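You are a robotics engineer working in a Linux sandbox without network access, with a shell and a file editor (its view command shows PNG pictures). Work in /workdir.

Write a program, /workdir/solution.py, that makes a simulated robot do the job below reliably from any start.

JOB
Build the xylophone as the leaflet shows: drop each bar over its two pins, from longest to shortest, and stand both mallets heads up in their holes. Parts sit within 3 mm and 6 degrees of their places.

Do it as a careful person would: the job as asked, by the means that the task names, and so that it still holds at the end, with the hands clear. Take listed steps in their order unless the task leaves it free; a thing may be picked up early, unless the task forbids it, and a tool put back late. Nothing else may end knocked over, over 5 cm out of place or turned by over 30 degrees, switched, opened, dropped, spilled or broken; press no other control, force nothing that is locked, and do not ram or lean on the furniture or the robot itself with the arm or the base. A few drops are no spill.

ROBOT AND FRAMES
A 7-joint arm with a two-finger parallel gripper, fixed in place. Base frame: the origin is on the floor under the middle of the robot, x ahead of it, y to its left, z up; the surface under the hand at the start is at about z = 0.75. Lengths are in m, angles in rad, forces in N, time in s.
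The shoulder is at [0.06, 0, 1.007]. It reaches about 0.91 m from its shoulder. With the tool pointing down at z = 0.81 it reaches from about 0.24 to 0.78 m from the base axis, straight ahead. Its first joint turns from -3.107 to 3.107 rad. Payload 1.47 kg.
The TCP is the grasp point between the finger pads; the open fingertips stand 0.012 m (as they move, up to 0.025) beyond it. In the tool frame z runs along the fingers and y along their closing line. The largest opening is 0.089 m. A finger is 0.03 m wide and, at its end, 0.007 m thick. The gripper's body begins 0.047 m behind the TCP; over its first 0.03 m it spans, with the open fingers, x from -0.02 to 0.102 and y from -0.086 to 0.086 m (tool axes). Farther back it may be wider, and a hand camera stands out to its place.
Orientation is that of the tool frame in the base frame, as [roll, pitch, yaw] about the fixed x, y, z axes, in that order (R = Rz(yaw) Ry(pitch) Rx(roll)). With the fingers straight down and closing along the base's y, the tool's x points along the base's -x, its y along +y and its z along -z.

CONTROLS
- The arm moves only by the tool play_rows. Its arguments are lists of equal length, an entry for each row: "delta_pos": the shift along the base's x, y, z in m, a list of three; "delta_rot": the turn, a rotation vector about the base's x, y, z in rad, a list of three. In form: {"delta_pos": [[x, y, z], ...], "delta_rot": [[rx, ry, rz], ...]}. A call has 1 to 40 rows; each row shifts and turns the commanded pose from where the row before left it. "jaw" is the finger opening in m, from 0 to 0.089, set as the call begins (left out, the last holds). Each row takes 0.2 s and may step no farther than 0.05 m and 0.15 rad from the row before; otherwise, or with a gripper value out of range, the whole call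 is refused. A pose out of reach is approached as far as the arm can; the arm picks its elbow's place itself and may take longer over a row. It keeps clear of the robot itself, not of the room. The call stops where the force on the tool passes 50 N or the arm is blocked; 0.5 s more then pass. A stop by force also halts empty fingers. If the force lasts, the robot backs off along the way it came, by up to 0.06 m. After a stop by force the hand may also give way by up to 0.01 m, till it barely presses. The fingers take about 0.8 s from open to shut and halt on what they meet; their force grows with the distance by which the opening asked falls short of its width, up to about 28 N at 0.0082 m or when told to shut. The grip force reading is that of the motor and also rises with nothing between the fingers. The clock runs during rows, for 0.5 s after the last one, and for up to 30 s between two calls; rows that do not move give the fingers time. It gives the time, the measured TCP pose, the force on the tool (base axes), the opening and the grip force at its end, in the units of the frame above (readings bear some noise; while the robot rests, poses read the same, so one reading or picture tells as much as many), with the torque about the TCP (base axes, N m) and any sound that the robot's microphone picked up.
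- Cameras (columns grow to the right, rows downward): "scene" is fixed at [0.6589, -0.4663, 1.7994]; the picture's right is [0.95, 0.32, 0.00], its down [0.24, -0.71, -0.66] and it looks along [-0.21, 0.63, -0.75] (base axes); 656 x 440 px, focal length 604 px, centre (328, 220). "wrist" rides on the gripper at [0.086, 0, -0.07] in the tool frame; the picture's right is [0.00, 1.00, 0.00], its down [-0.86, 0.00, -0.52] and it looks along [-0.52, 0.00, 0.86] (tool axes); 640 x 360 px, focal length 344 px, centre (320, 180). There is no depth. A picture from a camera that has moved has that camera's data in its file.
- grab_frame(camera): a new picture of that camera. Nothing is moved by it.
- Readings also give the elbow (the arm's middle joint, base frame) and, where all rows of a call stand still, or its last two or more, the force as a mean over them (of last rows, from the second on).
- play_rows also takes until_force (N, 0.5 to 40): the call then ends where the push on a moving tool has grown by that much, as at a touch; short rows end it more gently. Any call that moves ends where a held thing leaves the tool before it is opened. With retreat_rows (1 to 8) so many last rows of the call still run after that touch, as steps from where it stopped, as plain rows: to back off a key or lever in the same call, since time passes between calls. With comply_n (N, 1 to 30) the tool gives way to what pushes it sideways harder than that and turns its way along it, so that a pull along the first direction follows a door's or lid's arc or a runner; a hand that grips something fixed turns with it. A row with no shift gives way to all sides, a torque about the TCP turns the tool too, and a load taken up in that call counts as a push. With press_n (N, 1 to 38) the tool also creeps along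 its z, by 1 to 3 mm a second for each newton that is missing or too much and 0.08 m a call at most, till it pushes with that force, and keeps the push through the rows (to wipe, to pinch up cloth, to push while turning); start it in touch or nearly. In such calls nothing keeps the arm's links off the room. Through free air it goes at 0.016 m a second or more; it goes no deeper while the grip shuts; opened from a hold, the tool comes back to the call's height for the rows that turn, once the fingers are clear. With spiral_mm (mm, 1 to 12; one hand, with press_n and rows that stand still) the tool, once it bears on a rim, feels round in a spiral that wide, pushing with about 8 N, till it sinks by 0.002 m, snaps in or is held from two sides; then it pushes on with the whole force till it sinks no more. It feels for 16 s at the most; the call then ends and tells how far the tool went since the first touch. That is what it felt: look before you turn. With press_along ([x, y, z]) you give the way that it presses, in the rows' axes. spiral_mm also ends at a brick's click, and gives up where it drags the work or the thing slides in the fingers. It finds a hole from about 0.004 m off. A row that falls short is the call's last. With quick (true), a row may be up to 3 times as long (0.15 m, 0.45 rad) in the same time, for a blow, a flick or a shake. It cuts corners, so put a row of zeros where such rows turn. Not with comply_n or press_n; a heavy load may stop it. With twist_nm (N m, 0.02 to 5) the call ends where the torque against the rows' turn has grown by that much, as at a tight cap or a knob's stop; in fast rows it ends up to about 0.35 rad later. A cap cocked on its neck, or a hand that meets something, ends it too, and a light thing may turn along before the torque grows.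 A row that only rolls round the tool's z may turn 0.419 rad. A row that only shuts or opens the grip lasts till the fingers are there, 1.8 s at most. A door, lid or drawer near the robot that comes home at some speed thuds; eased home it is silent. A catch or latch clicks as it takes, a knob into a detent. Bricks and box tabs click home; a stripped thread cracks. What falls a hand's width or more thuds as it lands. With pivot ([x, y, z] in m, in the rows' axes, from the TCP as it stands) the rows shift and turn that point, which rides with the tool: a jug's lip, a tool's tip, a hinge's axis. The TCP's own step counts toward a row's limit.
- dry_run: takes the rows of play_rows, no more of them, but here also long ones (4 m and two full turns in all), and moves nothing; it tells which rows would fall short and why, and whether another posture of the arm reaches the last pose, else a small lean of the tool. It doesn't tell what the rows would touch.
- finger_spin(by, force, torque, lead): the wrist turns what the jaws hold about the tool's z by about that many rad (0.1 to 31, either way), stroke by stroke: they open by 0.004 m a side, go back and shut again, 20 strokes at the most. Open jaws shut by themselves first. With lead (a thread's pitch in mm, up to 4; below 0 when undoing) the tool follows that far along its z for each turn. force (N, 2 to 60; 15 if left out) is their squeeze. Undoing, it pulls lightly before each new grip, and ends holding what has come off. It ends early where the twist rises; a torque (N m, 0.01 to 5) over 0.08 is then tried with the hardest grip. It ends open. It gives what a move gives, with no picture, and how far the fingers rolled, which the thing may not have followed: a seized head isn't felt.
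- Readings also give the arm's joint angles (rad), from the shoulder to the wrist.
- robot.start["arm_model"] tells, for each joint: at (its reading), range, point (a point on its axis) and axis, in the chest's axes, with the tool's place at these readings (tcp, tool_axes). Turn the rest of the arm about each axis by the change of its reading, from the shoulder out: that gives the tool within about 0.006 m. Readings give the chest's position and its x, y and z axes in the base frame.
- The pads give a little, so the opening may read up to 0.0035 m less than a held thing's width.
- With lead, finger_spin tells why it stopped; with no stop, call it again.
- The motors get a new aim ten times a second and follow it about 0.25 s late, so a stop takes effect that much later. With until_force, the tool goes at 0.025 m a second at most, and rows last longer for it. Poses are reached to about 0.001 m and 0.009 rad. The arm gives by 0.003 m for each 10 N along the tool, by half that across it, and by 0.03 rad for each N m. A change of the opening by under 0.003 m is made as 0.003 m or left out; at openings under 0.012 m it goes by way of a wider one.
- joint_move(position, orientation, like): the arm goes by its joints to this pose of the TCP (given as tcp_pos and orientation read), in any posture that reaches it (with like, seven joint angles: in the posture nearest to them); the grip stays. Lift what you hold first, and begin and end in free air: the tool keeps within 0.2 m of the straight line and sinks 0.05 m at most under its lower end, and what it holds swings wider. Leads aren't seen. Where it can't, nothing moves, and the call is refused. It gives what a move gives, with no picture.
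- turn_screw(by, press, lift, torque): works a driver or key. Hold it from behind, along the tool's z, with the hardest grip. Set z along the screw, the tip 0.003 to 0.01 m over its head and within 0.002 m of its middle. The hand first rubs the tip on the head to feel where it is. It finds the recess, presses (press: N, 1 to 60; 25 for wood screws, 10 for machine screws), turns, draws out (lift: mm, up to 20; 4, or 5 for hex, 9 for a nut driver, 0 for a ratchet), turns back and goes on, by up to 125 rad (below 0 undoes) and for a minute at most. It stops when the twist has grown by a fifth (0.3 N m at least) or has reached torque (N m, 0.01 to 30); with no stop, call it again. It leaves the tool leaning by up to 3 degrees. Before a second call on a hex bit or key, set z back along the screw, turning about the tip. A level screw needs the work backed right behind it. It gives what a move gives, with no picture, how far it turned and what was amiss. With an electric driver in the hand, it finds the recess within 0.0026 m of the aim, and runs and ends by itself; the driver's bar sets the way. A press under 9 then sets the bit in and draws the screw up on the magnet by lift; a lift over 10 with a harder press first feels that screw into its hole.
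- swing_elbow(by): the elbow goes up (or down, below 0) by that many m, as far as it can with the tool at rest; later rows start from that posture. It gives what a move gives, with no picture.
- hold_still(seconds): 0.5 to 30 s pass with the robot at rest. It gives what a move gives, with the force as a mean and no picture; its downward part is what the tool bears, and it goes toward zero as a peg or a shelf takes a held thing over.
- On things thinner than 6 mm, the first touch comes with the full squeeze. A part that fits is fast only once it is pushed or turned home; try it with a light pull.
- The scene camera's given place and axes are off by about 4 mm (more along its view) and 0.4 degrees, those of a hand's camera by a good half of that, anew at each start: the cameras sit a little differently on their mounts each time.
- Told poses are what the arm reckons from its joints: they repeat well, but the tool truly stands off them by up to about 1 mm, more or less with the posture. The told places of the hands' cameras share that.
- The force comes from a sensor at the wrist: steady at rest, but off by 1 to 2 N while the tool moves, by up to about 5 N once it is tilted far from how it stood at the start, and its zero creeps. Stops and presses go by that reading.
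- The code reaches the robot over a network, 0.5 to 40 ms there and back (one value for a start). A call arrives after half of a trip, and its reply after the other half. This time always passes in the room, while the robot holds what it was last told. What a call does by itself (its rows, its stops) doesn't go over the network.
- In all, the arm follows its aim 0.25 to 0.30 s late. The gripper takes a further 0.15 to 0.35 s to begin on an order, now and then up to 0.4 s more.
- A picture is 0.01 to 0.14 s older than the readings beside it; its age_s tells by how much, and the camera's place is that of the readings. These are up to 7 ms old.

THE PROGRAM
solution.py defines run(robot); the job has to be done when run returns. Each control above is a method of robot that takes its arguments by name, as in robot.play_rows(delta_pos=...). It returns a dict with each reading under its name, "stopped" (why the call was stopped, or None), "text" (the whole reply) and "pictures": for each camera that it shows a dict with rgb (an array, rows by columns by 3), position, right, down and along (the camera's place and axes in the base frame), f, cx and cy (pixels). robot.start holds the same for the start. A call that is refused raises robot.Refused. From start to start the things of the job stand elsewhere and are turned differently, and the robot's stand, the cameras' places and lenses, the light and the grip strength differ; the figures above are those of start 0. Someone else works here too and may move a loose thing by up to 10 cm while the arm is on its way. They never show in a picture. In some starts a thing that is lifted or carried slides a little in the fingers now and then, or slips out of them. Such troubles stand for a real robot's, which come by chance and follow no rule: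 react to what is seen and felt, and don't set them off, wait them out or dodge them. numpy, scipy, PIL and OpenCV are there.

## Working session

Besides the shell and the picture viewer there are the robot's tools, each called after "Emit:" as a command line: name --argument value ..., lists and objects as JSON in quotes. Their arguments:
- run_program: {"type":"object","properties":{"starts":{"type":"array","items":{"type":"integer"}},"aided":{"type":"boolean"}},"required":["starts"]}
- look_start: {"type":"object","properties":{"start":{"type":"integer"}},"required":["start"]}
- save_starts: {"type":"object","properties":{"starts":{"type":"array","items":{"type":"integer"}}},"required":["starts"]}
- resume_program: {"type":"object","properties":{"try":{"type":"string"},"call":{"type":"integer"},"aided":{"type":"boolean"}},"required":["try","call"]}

Start 0 reads:
time_s: 0.0
tcp_pos: [0.179, 0.369, 1.0334]
orientation: [-3.14, 0.0, 3.141]
contact_force: [0.0, 0.0, 0.0]
torque: [0.0, 0.0, 0.0]
grip_width: 0.0888
grasp_force: 0.1
joint angles: [1.274, -0.307, -0.014, 2.162, -0.005, 1.286, -1.878]
elbow: [0.0489, -0.0371, 1.302]
chest position: [0.0, 0.0002, 1.007]
chest axes: [[1.0, 0.0, 0.0], [0.0, 1.0, 0.0], [0.0, 0.0, 1.0]]
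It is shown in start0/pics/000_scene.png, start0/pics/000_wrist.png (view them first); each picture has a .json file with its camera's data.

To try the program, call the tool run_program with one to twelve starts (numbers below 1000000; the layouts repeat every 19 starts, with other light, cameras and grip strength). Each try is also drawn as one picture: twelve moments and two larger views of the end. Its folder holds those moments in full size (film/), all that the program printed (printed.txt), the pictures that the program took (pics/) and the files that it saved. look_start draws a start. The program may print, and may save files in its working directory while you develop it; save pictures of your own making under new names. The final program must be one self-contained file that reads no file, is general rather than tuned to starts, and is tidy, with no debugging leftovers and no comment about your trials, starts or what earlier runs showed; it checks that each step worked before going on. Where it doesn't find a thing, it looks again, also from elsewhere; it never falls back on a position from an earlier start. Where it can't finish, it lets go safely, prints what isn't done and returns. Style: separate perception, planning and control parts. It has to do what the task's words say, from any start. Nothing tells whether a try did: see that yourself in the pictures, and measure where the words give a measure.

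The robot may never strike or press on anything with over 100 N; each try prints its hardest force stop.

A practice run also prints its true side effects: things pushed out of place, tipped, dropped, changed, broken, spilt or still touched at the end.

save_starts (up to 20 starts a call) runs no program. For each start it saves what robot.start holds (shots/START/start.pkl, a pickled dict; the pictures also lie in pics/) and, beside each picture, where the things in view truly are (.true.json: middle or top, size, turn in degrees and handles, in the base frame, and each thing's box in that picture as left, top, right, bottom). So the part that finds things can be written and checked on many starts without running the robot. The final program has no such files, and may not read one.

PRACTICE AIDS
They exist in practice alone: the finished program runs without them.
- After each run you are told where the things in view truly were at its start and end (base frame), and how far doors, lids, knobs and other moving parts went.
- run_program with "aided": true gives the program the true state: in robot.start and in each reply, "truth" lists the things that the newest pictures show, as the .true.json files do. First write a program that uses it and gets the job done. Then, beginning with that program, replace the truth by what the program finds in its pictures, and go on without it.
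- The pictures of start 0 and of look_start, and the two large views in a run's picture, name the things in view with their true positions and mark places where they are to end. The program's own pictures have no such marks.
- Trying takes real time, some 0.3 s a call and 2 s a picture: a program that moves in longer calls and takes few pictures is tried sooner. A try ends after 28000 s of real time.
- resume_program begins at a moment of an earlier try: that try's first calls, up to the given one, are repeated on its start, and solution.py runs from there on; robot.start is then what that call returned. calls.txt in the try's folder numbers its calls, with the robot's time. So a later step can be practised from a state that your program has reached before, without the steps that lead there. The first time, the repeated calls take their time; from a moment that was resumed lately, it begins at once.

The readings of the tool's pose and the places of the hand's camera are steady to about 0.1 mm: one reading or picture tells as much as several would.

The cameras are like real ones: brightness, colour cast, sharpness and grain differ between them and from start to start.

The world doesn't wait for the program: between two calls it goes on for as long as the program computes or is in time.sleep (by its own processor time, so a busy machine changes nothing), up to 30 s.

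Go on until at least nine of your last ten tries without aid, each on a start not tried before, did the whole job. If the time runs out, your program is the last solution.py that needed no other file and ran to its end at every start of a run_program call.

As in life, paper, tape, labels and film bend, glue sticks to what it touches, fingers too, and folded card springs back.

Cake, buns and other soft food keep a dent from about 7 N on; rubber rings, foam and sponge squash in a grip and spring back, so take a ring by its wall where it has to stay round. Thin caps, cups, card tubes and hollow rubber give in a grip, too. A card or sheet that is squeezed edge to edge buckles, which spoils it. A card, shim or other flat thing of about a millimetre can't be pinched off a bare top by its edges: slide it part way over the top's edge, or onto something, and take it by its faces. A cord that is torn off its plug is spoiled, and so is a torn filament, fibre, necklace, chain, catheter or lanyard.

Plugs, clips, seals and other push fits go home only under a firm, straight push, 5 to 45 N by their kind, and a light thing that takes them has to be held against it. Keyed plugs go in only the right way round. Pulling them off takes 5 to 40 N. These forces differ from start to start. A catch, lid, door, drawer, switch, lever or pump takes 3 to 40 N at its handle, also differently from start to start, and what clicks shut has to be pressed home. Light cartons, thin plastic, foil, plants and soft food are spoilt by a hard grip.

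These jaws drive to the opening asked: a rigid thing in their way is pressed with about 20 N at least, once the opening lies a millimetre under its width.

```bash
cd /workdir && ls -laR . | head -50 && cat start0/pics/*.json; nproc; free -g; python3 -c "import numpy, scipy, cv2, PIL; print(numpy.__version__, scipy.__version__, cv2.__version__, PIL.__version__)"; python3 --version
```

```text
.:
total 16
drwxr-xr-x  4 agent agent 4096 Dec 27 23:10 .
drwxr-xr-x 22 root  root  4096 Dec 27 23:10 ..
drwxr-xr-x  2 agent agent 4096 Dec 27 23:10 pics
drwxr-xr-x  3 agent agent 4096 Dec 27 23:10 start0

./pics:
total 8
drwxr-xr-x 2 agent agent 4096 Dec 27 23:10 .
drwxr-xr-x 4 agent agent 4096 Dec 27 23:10 ..

./start0:
total 12
drwxr-xr-x 3 agent agent 4096 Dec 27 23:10 .
drwxr-xr-x 4 agent agent 4096 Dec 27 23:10 ..
drwxr-xr-x 2 agent agent 4096 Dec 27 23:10 pics

./start0/pics:
total 768
drwxr-xr-x 2 agent agent   4096 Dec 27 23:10 .
drwxr-xr-x 3 agent agent   4096 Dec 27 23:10 ..
-rw-r--r-- 1 agent agent    195 Jan  1  1970 000_scene.json
-rw-r--r-- 1 agent agent 492404 Jan  1  1970 000_scene.png
-rw-r--r-- 1 agent agent    196 Jan  1  1970 000_wrist.json
-rw-r--r-- 1 agent agent 273589 Jan  1  1970 000_wrist.png
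{"position": [0.6589, -0.4663, 1.7994], "right": [0.9491, 0.315, 0.0], "down": [0.2365, -0.7127, -0.6603], "along": [-0.208, 0.6267, -0.751], "f": 604.4, "cx": 328.0, "cy": 220.0, "age_s": 0.092}{"position": [0.0934, 0.3691, 1.1035], "right": [0.0013, 1.0, -0.0007], "down": [0.8553, -0.0008, 0.5181], "along": [0.5181, -0.0013, -0.8553], "f": 344.2, "cx": 320.0, "cy": 180.0, "age_s": 0.03}2
               total        used        free      shared  buff/cache   available
Mem:               3           0           3           0           0           3
Swap:              0           0           0
2.3.5 1.16.1 4.12.0 12.3.0
Python 3.13.15
```

View /workdir/start0/pics/000_scene.png

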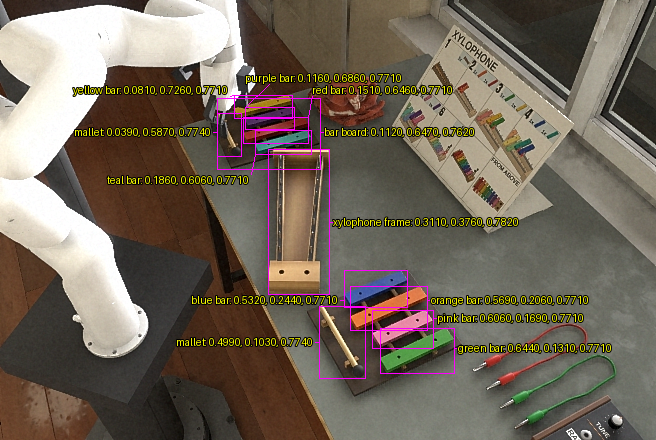

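View /workdir/start0/pics/000_wrist.png

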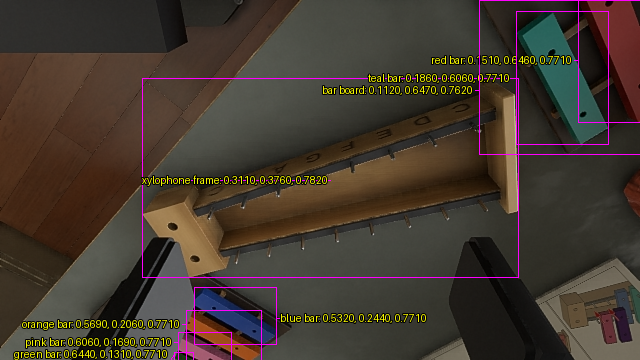

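Emit:
save_starts --starts '[0,1,2,3,4,5,6,7,8,9,10,11,12,13,14,15,16,17,18]'

```text
shots/0: start.pkl, pics/000_scene.true.json, pics/000_wrist.true.json
shots/1: start.pkl, pics/000_scene.true.json, pics/000_wrist.true.json
shots/2: start.pkl, pics/000_scene.true.json, pics/000_wrist.true.json
shots/3: start.pkl, pics/000_scene.true.json, pics/000_wrist.true.json
shots/4: start.pkl, pics/000_scene.true.json, pics/000_wrist.true.json
shots/5: start.pkl, pics/000_scene.true.json, pics/000_wrist.true.json
shots/6: start.pkl, pics/000_scene.true.json, pics/000_wrist.true.json
shots/7: start.pkl, pics/000_scene.true.json, pics/000_wrist.true.json
shots/8: start.pkl, pics/000_scene.true.json, pics/000_wrist.true.json
shots/9: start.pkl, pics/000_scene.true.json, pics/000_wrist.true.json
shots/10: start.pkl, pics/000_scene.true.json, pics/000_wrist.true.json
shots/11: start.pkl, pics/000_scene.true.json, pics/000_wrist.true.json
shots/12: start.pkl, pics/000_scene.true.json, pics/000_wrist.true.json
shots/13: start.pkl, pics/000_scene.true.json, pics/000_wrist.true.json
shots/14: start.pkl, pics/000_scene.true.json, pics/000_wrist.true.json
shots/15: start.pkl, pics/000_scene.true.json, pics/000_wrist.true.json
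shots/16: start.pkl, pics/000_scene.true.json, pics/000_wrist.true.json
shots/17: start.pkl, pics/000_scene.true.json, pics/000_wrist.true.json
shots/18: start.pkl, pics/000_scene.true.json, pics/000_wrist.true.json
```

Emit:
look_start --start 1

```text
time_s: 0.0
tcp_pos: [0.4444, -0.2023, 1.0586]
orientation: [-3.14, 0.002, -3.14]
contact_force: [0.0, 0.0, 0.0]
torque: [0.0, 0.0, 0.0]
grip_width: 0.089
grasp_force: 0.1
joint angles: [-0.81, -0.162, 0.298, 1.946, 0.049, 1.349, 2.615]
elbow: [0.0729, 0.009, 1.304]
chest position: [0.0001, 0.0, 1.007]
chest axes: [[1.0, 0.0, 0.0], [0.0, 1.0, 0.0], [0.0, 0.0, 1.0]]
pictures: runs/002_start1/pics/000_scene.png, runs/002_start1/pics/000_wrist.png
```

```bash
cd /workdir && ls -R shots/0; cat shots/0/pics/000_scene.true.json; echo; cat shots/0/pics/000_wrist.true.json; python3 -c "
import pickle
d=pickle.load(open('shots/0/start.pkl','rb'))
for k,v in d.items():
    if k=='pictures':
        for c,p in v.items():
            print(c,{a:(b if a!='rgb' else b.shape) for a,b in p.items()})
    else: print(k,v)
"
```

```text
shots/0:
pics
start.pkl

shots/0/pics:
000_scene.json
000_scene.png
000_scene.true.json
000_wrist.json
000_wrist.png
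000_wrist.true.json
{"time_s": 0.0, "things": [{"name": "xylophone frame", "centre": [0.311, 0.376, 0.782], "size": [0.394, 0.136, 0.065], "yaw": -72.0, "tilt": 0, "foot_top_z": [0.75, 0.815], "box": [268, 149, 329, 294]}, {"name": "red bar", "centre": [0.151, 0.646, 0.771], "size": [0.028, 0.17, 0.012], "yaw": -49.0, "tilt": 0, "foot_top_z": [0.765, 0.777], "box": [243, 117, 308, 143]}, {"name": "orange bar", "centre": [0.569, 0.206, 0.771], "size": [0.028, 0.163, 0.012], "yaw": -45.0, "tilt": 0, "foot_top_z": [0.765, 0.777], "box": [350, 286, 427, 330]}, {"name": "yellow bar", "centre": [0.081, 0.726, 0.771], "size": [0.028, 0.156, 0.012], "yaw": -49.0, "tilt": 0, "foot_top_z": [0.765, 0.777], "box": [234, 95, 292, 118]}, {"name": "green bar", "centre": [0.644, 0.131, 0.771], "size": [0.028, 0.149, 0.012], "yaw": -45.0, "tilt": 0, "foot_top_z": [0.765, 0.777], "box": [380, 328, 454, 373]}, {"name": "teal bar", "centre": [0.186, 0.606, 0.771], "size": [0.028, 0.142, 0.012], "yaw": -49.0, "tilt": 0, "foot_top_z": [0.765, 0.777], "box": [255, 130, 311, 154]}, {"name": "blue bar", "centre": [0.532, 0.244, 0.771], "size": [0.028, 0.135, 0.012], "yaw": -45.0, "tilt": 0, "foot_top_z": [0.765, 0.777], "box": [344, 270, 407, 307]}, {"name": "purple bar", "centre": [0.116, 0.686, 0.771], "size": [0.028, 0.128, 0.012], "yaw": -49.0, "tilt": 0, "foot_top_z": [0.765, 0.777], "box": [245, 107, 294, 129]}, {"name": "pink bar", "centre": [0.606, 0.169, 0.771], "size": [0.028, 0.121, 0.012], "yaw": -45.0, "tilt": 0, "foot_top_z": [0.765, 0.777], "box": [372, 310, 433, 348]}, {"name": "mallet", "centre": [0.039, 0.587, 0.774], "size": [0.024, 0.024, 0.17], "yaw": 41.0, "tilt": 90, "foot_top_z": [0.76, 0.788], "box": [217, 113, 241, 156]}, {"name": "mallet", "centre": [0.499, 0.103, 0.774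], "size": [0.024, 0.024, 0.17], "yaw": 45.0, "tilt": 90, "foot_top_z": [0.76, 0.788], "box": [319, 306, 365, 378]}, {"name": "bar board", "centre": [0.112, 0.647, 0.762], "size": [0.205, 0.24, 0.024], "yaw": -49.0, "tilt": 0, "foot_top_z": [0.75, 0.774], "box": [217, 98, 320, 169]}]}
{"time_s": 0.0, "things": [{"name": "xylophone frame", "centre": [0.311, 0.376, 0.782], "size": [0.394, 0.136, 0.065], "yaw": -72.0, "tilt": 0, "foot_top_z": [0.75, 0.815], "box": [142, 78, 518, 277]}, {"name": "red bar", "centre": [0.151, 0.646, 0.771], "size": [0.028, 0.17, 0.012], "yaw": -49.0, "tilt": 0, "foot_top_z": [0.765, 0.777], "box": [578, 0, 640, 122]}, {"name": "orange bar", "centre": [0.569, 0.206, 0.771], "size": [0.028, 0.163, 0.012], "yaw": -45.0, "tilt": 0, "foot_top_z": [0.765, 0.777], "box": [186, 310, 261, 360]}, {"name": "yellow bar", "centre": [0.081, 0.726, 0.771], "size": [0.028, 0.156, 0.012], "yaw": -49.0, "tilt": 0, "foot_top_z": [0.765, 0.777]}, {"name": "green bar", "centre": [0.644, 0.131, 0.771], "size": [0.028, 0.149, 0.012], "yaw": -45.0, "tilt": 0, "foot_top_z": [0.765, 0.777], "box": [174, 352, 193, 360]}, {"name": "teal bar", "centre": [0.186, 0.606, 0.771], "size": [0.028, 0.142, 0.012], "yaw": -49.0, "tilt": 0, "foot_top_z": [0.765, 0.777], "box": [516, 11, 608, 144]}, {"name": "blue bar", "centre": [0.532, 0.244, 0.771], "size": [0.028, 0.135, 0.012], "yaw": -45.0, "tilt": 0, "foot_top_z": [0.765, 0.777], "box": [194, 287, 276, 344]}, {"name": "purple bar", "centre": [0.116, 0.686, 0.771], "size": [0.028, 0.128, 0.012], "yaw": -49.0, "tilt": 0, "foot_top_z": [0.765, 0.777]}, {"name": "pink bar", "centre": [0.606, 0.169, 0.771], "size": [0.028, 0.121, 0.012], "yaw": -45.0, "tilt": 0, "foot_top_z": [0.765, 0.777], "box": [178, 332, 231, 360]}, {"name":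 "mallet", "centre": [0.039, 0.587, 0.774], "size": [0.024, 0.024, 0.17], "yaw": 41.0, "tilt": 90, "foot_top_z": [0.76, 0.788]}, {"name": "mallet", "centre": [0.499, 0.103, 0.774], "size": [0.024, 0.024, 0.17], "yaw": 45.0, "tilt": 90, "foot_top_z": [0.76, 0.788]}, {"name": "bar board", "centre": [0.112, 0.647, 0.762], "size": [0.205, 0.24, 0.024], "yaw": -49.0, "tilt": 0, "foot_top_z": [0.75, 0.774], "box": [479, 0, 640, 154]}]}stopped None
text time_s: 0.0
tcp_pos: [0.179, 0.369, 1.0334]
orientation: [-3.14, 0.0, 3.141]
contact_force: [0.0, 0.0, 0.0]
torque: [0.0, 0.0, 0.0]
grip_width: 0.0888
grasp_force: 0.1
joint angles: [1.274, -0.307, -0.014, 2.162, -0.005, 1.286, -1.878]
elbow: [0.0489, -0.0371, 1.302]
chest position: [0.0, 0.0002, 1.007]
chest axes: [[1.0, 0.0, 0.0], [0.0, 1.0, 0.0], [0.0, 0.0, 1.0]]
time_s 0.0
tcp_pos [0.179, 0.369, 1.0334]
orientation [-3.14, 0.0, 3.141]
contact_force [0.0, 0.0, 0.0]
torque [0.0, 0.0, 0.0]
grip_width 0.0888
grasp_force 0.1
joint angles [1.274, -0.307, -0.014, 2.162, -0.005, 1.286, -1.878]
elbow [0.0489, -0.0371, 1.302]
chest position [0.0, 0.0002, 1.007]
chest axes [[1.0, 0.0, 0.0], [0.0, 1.0, 0.0], [0.0, 0.0, 1.0]]
scene {'position': array([ 0.6589, -0.4663,  1.7994]), 'right': array([0.9491, 0.315 , 0.    ]), 'down': array([ 0.2365, -0.7127, -0.6603]), 'along': array([-0.208 ,  0.6267, -0.751 ]), 'f': 604.4, 'cx': 328.0, 'cy': 220.0, 'age_s': 0.092, 'rgb': (440, 656, 3)}
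wrist {'position': array([0.0934, 0.3691, 1.1035]), 'right': array([ 1.3e-03,  1.0e+00, -7.0e-04]), 'down': array([ 8.553e-01, -8.000e-04,  5.181e-01]), 'along': array([ 0.5181, -0.0013, -0.8553]), 'f': 344.2, 'cx': 320.0, 'cy': 180.0, 'age_s': 0.03, 'rgb': (360, 640, 3)}
arm_model {'at': [1.27479, -0.307, -0.01379, 2.16316, -0.00436, 1.28683, -1.87797], 'range': [[-3.05433, 3.05433], [-2.02458, 2.05949], [-3.05433, 3.05433], [-0.05236, 3.15905], [-3.05433, 3.05433], [-1.65806, 3.10669], [-3.05433, 3.05433]], 'point': [[0.06, 0.0, 0.0], [0.06, 0.0, 0.0], [0.0342, -0.0847, 0.2793], [0.0495, -0.037, 0.2952], [0.156, 0.2969, 0.2731], [0.156, 0.2969, 0.2731], [0.179, 0.3691, 0.176]], 'axis': [[0.0, 0.0, 1.0], [-0.9565, 0.2918, 0.0], [-0.0882, -0.289, 0.9533], [-0.9526, 0.3042, 0.0041], [0.2908, 0.9144, -0.2815], [-0.953, 0.3031, -0.0001], [-0.0004, -0.0014, -1.0]], 'slides': [False, False, False, False, False, False, False], 'tcp': [0.1789, 0.3689, 0.0262], 'tool_axes': [[-1.0, 0.0007, 0.0004], [0.0007, 1.0, -0.0014], [-0.0004, -0.0014, -1.0]]}
```

View /workdir/runs/002_start1/pics/000_scene.png

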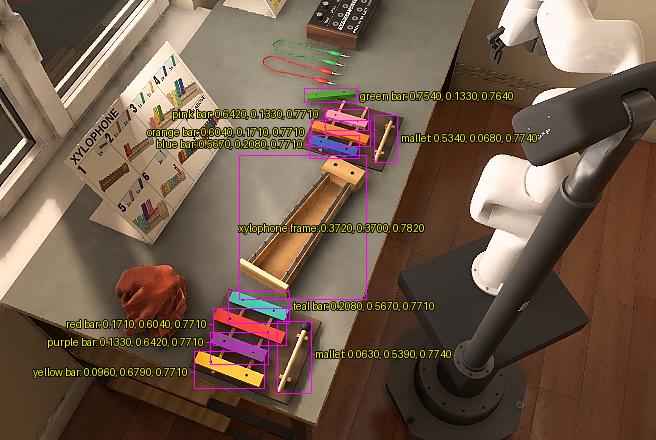

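View /workdir/runs/002_start1/pics/000_wrist.png

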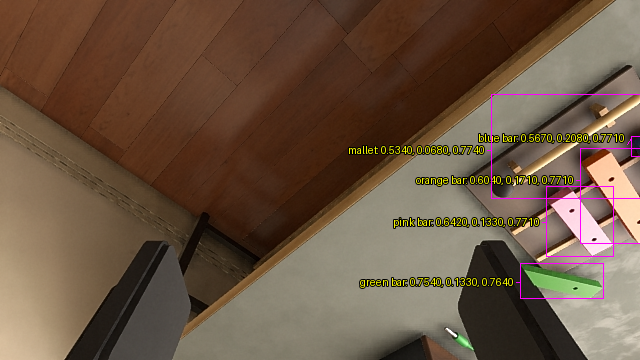

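```bash
cd /workdir && mkdir -p dev && cat > dev/sheet.py <<'E'
import pickle, json, numpy as np, cv2
def load(s): return pickle.load(open(f'shots/{s}/start.pkl','rb'))
for cam in ['scene','wrist']:
  for k in range(0,19,6):
    ims=[]
    for s in range(k,min(k+6,19)):
        im=load(s)['pictures'][cam]['rgb'][:,:,::-1].copy()
        cv2.putText(im,str(s),(5,25),0,0.9,(0,255,255),2)
        ims.append(im)
    while len(ims)<6: ims.append(np.zeros_like(ims[0]))
    cv2.imwrite(f'dev/sheet_{cam}_{k}.png',np.vstack([np.hstack(ims[:2]),np.hstack(ims[2:4]),np.hstack(ims[4:])]))
for s in range(19):
    d=load(s); t=json.load(open(f'shots/{s}/pics/000_scene.true.json'))
    print('START',s,d['tcp_pos'],d['orientation'],'scene',d['pictures']['scene']['position'],d['pictures']['scene']['f'],d['pictures']['scene']['rgb'].shape,d['pictures']['wrist']['f'], 'chest', [l for l in d['text'].split('\n') if 'chest pos' in l])
    for th in t['things']:
        print('   ',th['name'],th['centre'],th['size'],th['yaw'],th['tilt'],th['foot_top_z'], '' if 'box' in th else 'NOBOX')
E
python3 dev/sheet.py
```

```text
START 0 [0.179, 0.369, 1.0334] [-3.14, 0.0, 3.141] scene [ 0.6589 -0.4663  1.7994] 604.4 (440, 656, 3) 344.2 chest ['chest position: [0.0, 0.0002, 1.007]']
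    xylophone frame [0.311, 0.376, 0.782] [0.394, 0.136, 0.065] -72.0 0 [0.75, 0.815] 
    red bar [0.151, 0.646, 0.771] [0.028, 0.17, 0.012] -49.0 0 [0.765, 0.777] 
    orange bar [0.569, 0.206, 0.771] [0.028, 0.163, 0.012] -45.0 0 [0.765, 0.777] 
    yellow bar [0.081, 0.726, 0.771] [0.028, 0.156, 0.012] -49.0 0 [0.765, 0.777] 
    green bar [0.644, 0.131, 0.771] [0.028, 0.149, 0.012] -45.0 0 [0.765, 0.777] 
    teal bar [0.186, 0.606, 0.771] [0.028, 0.142, 0.012] -49.0 0 [0.765, 0.777] 
    blue bar [0.532, 0.244, 0.771] [0.028, 0.135, 0.012] -45.0 0 [0.765, 0.777] 
    purple bar [0.116, 0.686, 0.771] [0.028, 0.128, 0.012] -49.0 0 [0.765, 0.777] 
    pink bar [0.606, 0.169, 0.771] [0.028, 0.121, 0.012] -45.0 0 [0.765, 0.777] 
    mallet [0.039, 0.587, 0.774] [0.024, 0.024, 0.17] 41.0 90 [0.76, 0.788] 
    mallet [0.499, 0.103, 0.774] [0.024, 0.024, 0.17] 45.0 90 [0.76, 0.788] 
    bar board [0.112, 0.647, 0.762] [0.205, 0.24, 0.024] -49.0 0 [0.75, 0.774] 
START 1 [0.4444, -0.2023, 1.0586] [-3.14, 0.002, -3.14] scene [-0.3655  0.6513  2.0296] 588.3 (440, 656, 3) 344.2 chest ['chest position: [0.0001, 0.0, 1.007]']
    xylophone frame [0.372, 0.37, 0.782] [0.394, 0.136, 0.065] -57.0 0 [0.75, 0.815] 
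    red bar [0.171, 0.604, 0.771] [0.028, 0.17, 0.012] -45.0 0 [0.765, 0.777] 
    orange bar [0.604, 0.171, 0.771] [0.028, 0.163, 0.012] -45.0 0 [0.765, 0.777] 
    yellow bar [0.096, 0.679, 0.771] [0.028, 0.156, 0.012] -45.0 0 [0.765, 0.777] 
    green bar [0.754, 0.133, 0.764] [0.028, 0.149, 0.012] -12.0 8 [0.75, 0.777] 
    teal bar [0.208, 0.567, 0.771] [0.028, 0.142, 0.012] -45.0 0 [0.765, 0.777] 
    blue bar [0.567, 0.208, 0.771] [0.028, 0.135, 0.012] -45.0 0 [0.765, 0.777] 
    purple bar [0.133, 0.642, 0.771] [0.028, 0.128, 0.012] -45.0 0 [0.765, 0.777] 
    pink bar [0.642, 0.133, 0.771] [0.028, 0.121, 0.012] -45.0 0 [0.765, 0.777] 
    mallet [0.063, 0.539, 0.774] [0.024, 0.024, 0.17] 45.0 90 [0.76, 0.788] 
    mallet [0.534, 0.068, 0.774] [0.024, 0.024, 0.17] 45.0 90 [0.76, 0.788] 
START 2 [0.3306, 0.399, 1.0957] [3.14, -0.002, 3.14] scene [ 0.6041 -0.4898  1.4104] 537.5 (440, 656, 3) 344.2 chest ['chest position: [0.0, -0.0002, 1.0071]']
    xylophone frame [0.381, 0.32, 0.782] [0.394, 0.136, 0.065] -68.0 0 [0.75, 0.815] 
    red bar [0.171, 0.534, 0.771] [0.028, 0.17, 0.012] -45.0 0 [0.765, 0.777] 
    orange bar [0.614, 0.115, 0.771] [0.028, 0.163, 0.012] -48.0 0 [0.765, 0.777] 
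    yellow bar [0.096, 0.608, 0.771] [0.028, 0.156, 0.012] -45.0 0 [0.765, 0.777] 
    green bar [0.729, 0.04, 0.767] [0.028, 0.149, 0.012] -26.0 29 [0.75, 0.785] 
    teal bar [0.208, 0.496, 0.771] [0.028, 0.142, 0.012] -45.0 0 [0.765, 0.777] 
    blue bar [0.579, 0.155, 0.771] [0.028, 0.135, 0.012] -48.0 0 [0.765, 0.777] 
    purple bar [0.133, 0.571, 0.771] [0.028, 0.128, 0.012] -45.0 0 [0.765, 0.777] 
    pink bar [0.649, 0.075, 0.771] [0.028, 0.121, 0.012] -48.0 0 [0.765, 0.777] 
    mallet [0.063, 0.468, 0.774] [0.024, 0.024, 0.17] 45.0 90 [0.76, 0.788] 
    mallet [0.538, 0.016, 0.774] [0.024, 0.024, 0.17] 42.0 90 [0.76, 0.788] 
    bar board [0.132, 0.532, 0.762] [0.205, 0.24, 0.024] -45.0 0 [0.75, 0.774] Traceback (most recent call last):
  File "/workdir/dev/sheet.py", line 16, in <module>
    print('   ',th['name'],th['centre'],th['size'],th['yaw'],th['tilt'],th['foot_top_z'], '' if 'box' in th else 'NOBOX')
                                        ~~^^^^^^^^
KeyError: 'size'
```

```bash
cd /workdir && cat > dev/lst.py <<'E'
import pickle, json, numpy as np, cv2
def load(s): return pickle.load(open(f'shots/{s}/start.pkl','rb'))
for s in range(2,19):
    d=load(s); t=json.load(open(f'shots/{s}/pics/000_scene.true.json'))
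    print('START',s,d['tcp_pos'],'scene',d['pictures']['scene']['position'],d['pictures']['scene']['f'],d['pictures']['scene']['rgb'].shape,d['pictures']['wrist']['f'], [l for l in d['text'].split('\n') if 'chest pos' in l][0][15:])
    for th in t['things']:
        if 'size' not in th: print('   ',th); continue
        n=th['name']
        print('   ',n[:9],*th['centre'],'|',th['yaw'],th['tilt'], th['size'] if 'bar' not in n[-3:] else th['size'][1], '' if 'box' in th else 'NOBOX')
E
python3 dev/lst.py
```

```text
START 2 [0.3306, 0.399, 1.0957] scene [ 0.6041 -0.4898  1.4104] 537.5 (440, 656, 3) 344.2  [0.0, -0.0002, 1.0071]
    xylophone 0.381 0.32 0.782 | -68.0 0 [0.394, 0.136, 0.065] 
    red bar 0.171 0.534 0.771 | -45.0 0 0.17 
    orange ba 0.614 0.115 0.771 | -48.0 0 0.163 
    yellow ba 0.096 0.608 0.771 | -45.0 0 0.156 
    green bar 0.729 0.04 0.767 | -26.0 29 0.149 
    teal bar 0.208 0.496 0.771 | -45.0 0 0.142 
    blue bar 0.579 0.155 0.771 | -48.0 0 0.135 
    purple ba 0.133 0.571 0.771 | -45.0 0 0.128 
    pink bar 0.649 0.075 0.771 | -48.0 0 0.121 
    mallet 0.063 0.468 0.774 | 45.0 90 [0.024, 0.024, 0.17] 
    mallet 0.538 0.016 0.774 | 42.0 90 [0.024, 0.024, 0.17] 
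    bar board 0.132 0.532 0.762 | -45.0 0 [0.205, 0.24, 0.024] 
    {'name': 'orange t-shirt', 'centre': [0.329, 0.71, 0.784], 'corners': [[0.212, 0.714, 0.762], [0.354, 0.628, 0.758], [0.432, 0.709, 0.761], [0.285, 0.797, 0.757]], 'top_z': 0.863, 'own_corners': [[0.382, 0.769, 0.751], [0.341, 0.71, 0.751], [0.225, 0.739, 0.751], [0.411, 0.704, 0.751]], 'lies_open': 0.17, 'neck': [0.264, 0.661, 0.76], 'box': [252, 97, 336, 152]}
    xylophone 0.686 0.501 0.883 | -35.0 0 [0.42, 0.193, 0.265] 
START 3 [0.3048, 0.4376, 1.0884] scene [-0.4766  0.166   1.6458] 423.0 (440, 656, 3) 344.2  [0.0, 0.0001, 1.007]
    xylophone 0.055 0.46 0.782 | 88.0 0 [0.394, 0.136, 0.065] 
    red bar -0.252 0.451 0.771 | -2.0 0 0.17 
    orange ba 0.336 0.437 0.771 | 15.0 0 0.163 
    yellow ba -0.358 0.455 0.771 | -2.0 0 0.156 
    green bar 0.438 0.464 0.771 | 15.0 0 0.149 
    teal bar -0.199 0.449 0.771 | -2.0 0 0.142 
    blue bar 0.284 0.423 0.771 | 15.0 0 0.135 
    purple ba -0.305 0.453 0.771 | -2.0 0 0.128 
    pink bar 0.387 0.45 0.771 | 15.0 0 0.121 
    mallet -0.286 0.33 0.774 | 88.0 90 [0.024, 0.024, 0.17] 
    mallet 0.39 0.324 0.774 | 105.0 90 [0.024, 0.024, 0.17] 
    bar board 0.369 0.416 0.762 | 15.0 0 [0.205, 0.24, 0.024] 
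    red plug 0.541 0.561 0.757 | 180.0 90 [0.014, 0.014, 0.073] 
START 4 [0.4049, -0.2237, 1.0424] scene [0.131  0.705  1.4575] 456.6 (440, 656, 3) 344.2  [0.0, -0.0, 1.0069]
    xylophone 0.463 -0.008 0.782 | 141.0 0 [0.394, 0.136, 0.065] 
    red bar 0.444 0.303 0.771 | -93.0 0 0.17 
    orange ba 0.448 -0.306 0.771 | -90.0 0 0.163 
    yellow ba 0.451 0.409 0.771 | -93.0 0 0.156 
    green bar 0.515 -0.446 0.762 | -79.0 27 0.149 
    teal bar 0.441 0.25 0.771 | -93.0 0 0.142 
    blue bar 0.448 -0.253 0.771 | -90.0 0 0.135 
    purple ba 0.447 0.356 0.771 | -93.0 0 0.128 
    pink bar 0.448 -0.359 0.771 | -90.0 0 0.121 
    mallet 0.324 0.34 0.774 | -3.0 90 [0.024, 0.024, 0.17] 
    mallet 0.326 -0.33 0.774 | 0.0 90 [0.024, 0.024, 0.17] 
    bar board 0.42 -0.333 0.762 | -90.0 0 [0.205, 0.24, 0.024] 
    red plug 0.562 -0.491 0.757 | 90.0 90 [0.014, 0.014, 0.073] 
START 5 [0.3901, -0.0444, 1.0509] scene [-0.3787  0.7016  1.4425] 462.6 (440, 656, 3) 344.2  [0.0, 0.0001, 1.007]
    xylophone 0.387 0.457 0.782 | 95.0 0 [0.394, 0.136, 0.065] 
    red bar 0.182 0.684 0.771 | -43.0 0 0.17 
    orange ba 0.626 0.257 0.771 | -52.0 0 0.163 
    yellow ba 0.105 0.756 0.771 | -43.0 0 0.156 
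    green bar 0.691 0.174 0.771 | -52.0 0 0.149 
    teal bar 0.221 0.647 0.771 | -43.0 0 0.142 
    blue bar 0.594 0.3 0.771 | -52.0 0 0.135 
    purple ba 0.144 0.72 0.771 | -43.0 0 0.128 
    pink bar 0.659 0.216 0.771 | -52.0 0 0.121 
    mallet 0.077 0.615 0.774 | 47.0 90 [0.024, 0.024, 0.17] 
    mallet 0.544 0.164 0.774 | 38.0 90 [0.024, 0.024, 0.17] 
START 6 [0.4276, 0.321, 1.0622] scene [-0.812   0.6068  2.0209] 604.4 (440, 656, 3) 344.2  [-0.0001, 0.0001, 1.0069]
    xylophone 0.4 0.344 0.782 | -42.0 0 [0.394, 0.136, 0.065] 
    red bar 0.241 0.604 0.771 | -45.0 0 0.17 
    orange ba 0.675 0.171 0.771 | -45.0 0 0.163 
    yellow ba 0.167 0.679 0.771 | -45.0 0 0.156 
    green bar 0.75 0.096 0.771 | -45.0 0 0.149 
    teal bar 0.279 0.567 0.771 | -45.0 0 0.142 
    blue bar 0.649 0.266 0.763 | -44.0 34 0.135 
    purple ba 0.204 0.642 0.771 | -45.0 0 0.128 
    pink bar 0.712 0.133 0.771 | -45.0 0 0.121 
    mallet 0.134 0.539 0.774 | 45.0 90 [0.024, 0.024, 0.17] 
    mallet 0.605 0.068 0.774 | 45.0 90 [0.024, 0.024, 0.17] 
    bar board 0.674 0.132 0.762 | -45.0 0 [0.205, 0.24, 0.024] 
START 7 [0.1862, 0.4272, 1.0697] scene [ 0.6666 -0.0489  1.6858] 495.9 (440, 656, 3) 344.2  [-0.0, 0.0, 1.0071]
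    xylophone 0.397 0.382 0.782 | -121.0 0 [0.394, 0.136, 0.065] 
    red bar 0.133 0.597 0.771 | -38.0 0 0.17 
    orange ba 0.564 0.198 0.771 | -53.0 0 0.163 
    yellow ba 0.049 0.662 0.771 | -38.0 0 0.156 
    green bar 0.628 0.113 0.771 | -53.0 0 0.149 
    teal bar 0.229 0.54 0.765 | -138.0 8 0.142 
    blue bar 0.532 0.248 0.771 | -62.0 0 0.135 
    purple ba 0.091 0.63 0.771 | -38.0 0 0.128 
    pink bar 0.596 0.155 0.771 | -53.0 0 0.121 
    mallet 0.035 0.518 0.774 | 52.0 90 [0.024, 0.024, 0.17] 
    mallet 0.481 0.104 0.774 | 37.0 90 [0.024, 0.024, 0.17] 
    bar board 0.095 0.591 0.762 | -38.0 0 [0.205, 0.24, 0.024] 
START 8 [0.2824, 0.35, 1.0962] scene [ 0.8809 -0.2136  1.5478] 478.3 (440, 656, 3) 344.2  [0.0, 0.0001, 1.007]
    xylophone 0.45 0.381 0.782 | -57.0 0 [0.394, 0.136, 0.065] 
    red bar 0.296 0.655 0.771 | -45.0 0 0.17 
    orange ba 0.71 0.206 0.771 | -45.0 0 0.163 
    yellow ba 0.221 0.73 0.771 | -45.0 0 0.156 
    green bar 0.838 0.134 0.761 | 129.0 14 0.149 
    teal bar 0.334 0.618 0.771 | -45.0 0 0.142 
    blue bar 0.707 0.283 0.769 | 131.0 7 0.135 
    purple ba 0.259 0.693 0.771 | -45.0 0 0.128 
    pink bar 0.748 0.169 0.771 | -45.0 0 0.121 
    mallet 0.189 0.589 0.774 | 45.0 90 [0.024, 0.024, 0.17] 
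    mallet 0.64 0.103 0.774 | 45.0 90 [0.024, 0.024, 0.17] 
START 9 [0.2567, 0.3748, 1.1102] scene [ 0.6447 -0.2323  1.5181] 490.8 (440, 656, 3) 344.2  [0.0, 0.0, 1.0069]
    xylophone 0.364 0.43 0.782 | 44.0 0 [0.394, 0.136, 0.065] 
    red bar 0.147 0.648 0.771 | -39.0 0 0.17 
    orange ba 0.569 0.206 0.771 | -45.0 0 0.163 
    yellow ba 0.065 0.716 0.771 | -39.0 0 0.156 
    green bar 0.644 0.131 0.771 | -45.0 0 0.149 
    teal bar 0.188 0.615 0.771 | -39.0 0 0.142 
    blue bar 0.54 0.362 0.76 | 20.0 4 0.135 
    purple ba 0.106 0.682 0.771 | -39.0 0 0.128 
    pink bar 0.606 0.169 0.771 | -45.0 0 0.121 
    mallet 0.046 0.573 0.774 | 51.0 90 [0.024, 0.024, 0.17] 
    mallet 0.499 0.103 0.774 | 45.0 90 [0.024, 0.024, 0.17] 
START 10 [0.4689, 0.2555, 1.0873] scene [-0.3402  0.4592  1.5628] 455.5 (440, 656, 3) 344.2  [-0.0002, -0.0, 1.0068]
    xylophone 0.367 0.42 0.782 | 7.0 0 [0.394, 0.136, 0.065] 
    red bar 0.117 0.637 0.771 | -45.0 0 0.17 
    orange ba 0.569 0.224 0.771 | -34.0 0 0.163 
    yellow ba 0.034 0.723 0.771 | -41.0 0 0.156 
    green bar 0.656 0.165 0.771 | -34.0 0 0.149 
    teal bar 0.192 0.598 0.768 | -73.0 20 0.142 
    blue bar 0.525 0.255 0.771 | -34.0 0 0.135 
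    purple ba 0.08 0.674 0.771 | -45.0 0 0.128 
    pink bar 0.613 0.195 0.771 | -34.0 0 0.121 
    mallet 0.01 0.572 0.774 | 45.0 90 [0.024, 0.024, 0.17] 
    mallet 0.519 0.11 0.774 | 56.0 90 [0.024, 0.024, 0.17] 
    bar board 0.575 0.186 0.762 | -34.0 0 [0.205, 0.24, 0.024] 
START 11 [0.2146, 0.3469, 1.0408] scene [ 0.7019 -0.2216  1.5053] 487.8 (440, 656, 3) 344.2  [0.0, 0.0001, 1.007]
    xylophone 0.362 0.475 0.782 | 91.0 0 [0.394, 0.136, 0.065] 
    red bar 0.131 0.703 0.771 | -43.0 0 0.17 
    orange ba 0.569 0.277 0.771 | -45.0 0 0.163 
    yellow ba 0.053 0.775 0.771 | -43.0 0 0.156 
    green bar 0.651 0.168 0.765 | 166.0 7 0.149 
    teal bar 0.154 0.648 0.771 | 135.0 0 0.142 
    blue bar 0.532 0.314 0.771 | -45.0 0 0.135 
    purple ba 0.092 0.739 0.771 | -43.0 0 0.128 
    pink bar 0.606 0.239 0.771 | -45.0 0 0.121 
    mallet 0.026 0.633 0.774 | 47.0 90 [0.024, 0.024, 0.17] 
    mallet 0.499 0.174 0.774 | 45.0 90 [0.024, 0.024, 0.17] 
START 12 [0.4, 0.3262, 1.0922] scene [ 0.6877 -0.3064  1.5292] 534.6 (440, 656, 3) 344.2  [0.0001, -0.0001, 1.0071]
    xylophone 0.336 0.419 0.782 | -47.0 0 [0.394, 0.136, 0.065] 
    red bar 0.09 0.593 0.771 | -43.0 0 0.17 
    orange ba 0.534 0.171 0.771 | -45.0 0 0.163 
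    yellow ba 0.013 0.665 0.771 | -43.0 0 0.156 
    green bar 0.634 0.074 0.767 | -13.0 8 0.149 
    teal bar 0.129 0.556 0.771 | -43.0 0 0.142 
    blue bar 0.496 0.208 0.771 | -45.0 0 0.135 
    purple ba 0.052 0.629 0.771 | -43.0 0 0.128 
    pink bar 0.571 0.133 0.771 | -45.0 0 0.121 
    mallet -0.015 0.524 0.774 | 47.0 90 [0.024, 0.024, 0.17] 
    mallet 0.464 0.068 0.774 | 45.0 90 [0.024, 0.024, 0.17] 
    bar board 0.532 0.132 0.762 | -45.0 0 [0.205, 0.24, 0.024] 
    xylophone 0.608 0.602 0.883 | -30.0 0 [0.42, 0.193, 0.265] 
START 13 [0.3512, 0.1431, 1.0337] scene [-0.8126  0.6515  2.1571] 604.4 (440, 656, 3) 344.2  [0.0, -0.0001, 1.0071]
    xylophone 0.311 0.467 0.782 | -158.0 0 [0.394, 0.136, 0.065] 
    red bar 0.114 0.683 0.771 | -49.0 0 0.17 
    orange ba 0.534 0.241 0.771 | -45.0 0 0.163 
    yellow ba 0.045 0.763 0.771 | -49.0 0 0.156 
    green bar 0.66 0.161 0.756 | -45.0 0 0.149 
    teal bar 0.148 0.643 0.771 | -49.0 0 0.142 
    blue bar 0.558 0.351 0.764 | -56.0 7 0.135 
    purple ba 0.079 0.723 0.771 | -49.0 0 0.128 
    pink bar 0.571 0.204 0.771 | -45.0 0 0.121 
    mallet 0.002 0.625 0.774 | 41.0 90 [0.024, 0.024, 0.17] 
    mallet 0.464 0.138 0.774 | 45.0 90 [0.024, 0.024, 0.17] 
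    bar board 0.532 0.203 0.762 | -45.0 0 [0.205, 0.24, 0.024] 
START 14 [0.1588, 0.3543, 1.0272] scene [ 0.3735 -0.2764  1.5779] 515.2 (440, 656, 3) 344.2  [-0.0001, -0.0001, 1.007]
    xylophone 0.398 0.396 0.782 | -49.0 0 [0.394, 0.136, 0.065] 
    red bar 0.181 0.612 0.771 | -42.0 0 0.17 
    orange ba 0.607 0.173 0.771 | -44.0 0 0.163 
    yellow ba 0.101 0.683 0.771 | -42.0 0 0.156 
    green bar 0.706 0.111 0.771 | 146.0 0 0.149 
    teal bar 0.22 0.577 0.771 | -42.0 0 0.142 
    blue bar 0.569 0.21 0.771 | -44.0 0 0.135 
    purple ba 0.141 0.648 0.771 | -42.0 0 0.128 
    pink bar 0.645 0.136 0.771 | -44.0 0 0.121 
    mallet 0.077 0.541 0.774 | 48.0 90 [0.024, 0.024, 0.17] 
    mallet 0.539 0.068 0.774 | 46.0 90 [0.024, 0.024, 0.17] 
    bar board 0.142 0.609 0.762 | -42.0 0 [0.205, 0.24, 0.024] 
START 15 [0.4088, -0.2504, 1.0509] scene [-0.1875  0.8311  1.4256] 468.7 (440, 656, 3) 344.2  [-0.0002, -0.0, 1.007]
    xylophone 0.478 0.352 0.782 | -44.0 0 [0.394, 0.136, 0.065] 
    red bar 0.241 0.534 0.771 | -45.0 0 0.17 
    orange ba 0.693 0.126 0.771 | -42.0 0 0.163 
    yellow ba 0.167 0.608 0.771 | -45.0 0 0.156 
    green bar 0.796 0.052 0.77 | -66.0 25 0.149 
    teal bar 0.279 0.496 0.771 | -45.0 0 0.142 
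    blue bar 0.654 0.162 0.771 | -42.0 0 0.135 
    purple ba 0.204 0.571 0.771 | -45.0 0 0.128 
    pink bar 0.732 0.091 0.771 | -42.0 0 0.121 
    mallet 0.134 0.468 0.774 | 45.0 90 [0.024, 0.024, 0.17] 
    mallet 0.628 0.02 0.774 | 48.0 90 [0.024, 0.024, 0.17] 
START 16 [0.2469, 0.2841, 1.0391] scene [ 0.6701 -0.3692  1.5103] 510.0 (440, 656, 3) 344.2  [0.0001, 0.0, 1.0071]
    xylophone 0.375 0.289 0.782 | 175.0 0 [0.394, 0.136, 0.065] 
    red bar 0.179 0.533 0.771 | -50.0 0 0.17 
    orange ba 0.608 0.11 0.771 | -41.0 0 0.163 
    yellow ba 0.111 0.614 0.771 | -50.0 0 0.156 
    green bar 0.688 0.04 0.771 | -41.0 0 0.149 
    teal bar 0.212 0.492 0.771 | -50.0 0 0.142 
    blue bar 0.568 0.145 0.771 | -41.0 0 0.135 
    purple ba 0.145 0.574 0.771 | -50.0 0 0.128 
    pink bar 0.648 0.075 0.771 | -41.0 0 0.121 
    mallet 0.066 0.477 0.774 | 40.0 90 [0.024, 0.024, 0.17] 
    mallet 0.545 0.003 0.774 | 49.0 90 [0.024, 0.024, 0.17] 
    bar board 0.14 0.535 0.762 | -50.0 0 [0.205, 0.24, 0.024] 
START 17 [0.4209, -0.1926, 1.0703] scene [ 0.3857 -0.3526  1.665 ] 604.4 (440, 656, 3) 344.2  [0.0001, -0.0001, 1.007]
    xylophone 0.495 0.436 0.782 | -51.0 0 [0.394, 0.136, 0.065] 
    red bar 0.277 0.64 0.771 | -45.0 0 0.17 
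    orange ba 0.703 0.212 0.771 | -45.0 0 0.163 
    yellow ba 0.202 0.715 0.771 | -45.0 0 0.156 
    green bar 0.831 0.147 0.77 | 105.0 5 0.149 
    teal bar 0.314 0.602 0.771 | -45.0 0 0.142 
    blue bar 0.665 0.249 0.771 | -45.0 0 0.135 
    purple ba 0.239 0.677 0.771 | -45.0 0 0.128 
    pink bar 0.741 0.174 0.771 | -45.0 0 0.121 
    mallet 0.169 0.574 0.774 | 45.0 90 [0.024, 0.024, 0.17] 
    mallet 0.634 0.108 0.774 | 45.0 90 [0.024, 0.024, 0.17] 
START 18 [0.3528, 0.4007, 1.0993] scene [ 0.7331 -0.264   1.5265] 488.1 (440, 656, 3) 344.2  [0.0002, -0.0, 1.0069]
    xylophone 0.298 0.3 0.782 | -25.0 0 [0.394, 0.136, 0.065] 
    red bar 0.135 0.569 0.771 | -45.0 0 0.17 
    orange ba 0.589 0.157 0.771 | -48.0 0 0.163 
    yellow ba 0.06 0.644 0.771 | -45.0 0 0.156 
    green bar 0.66 0.078 0.771 | -48.0 0 0.149 
    teal bar 0.173 0.531 0.771 | -45.0 0 0.142 
    blue bar 0.553 0.196 0.771 | -48.0 0 0.135 
    purple ba 0.098 0.606 0.771 | -45.0 0 0.128 
    pink bar 0.624 0.117 0.771 | -48.0 0 0.121 
    mallet 0.028 0.503 0.774 | 45.0 90 [0.024, 0.024, 0.17] 
    mallet 0.514 0.057 0.774 | 42.0 90 [0.024, 0.024, 0.17] 
```

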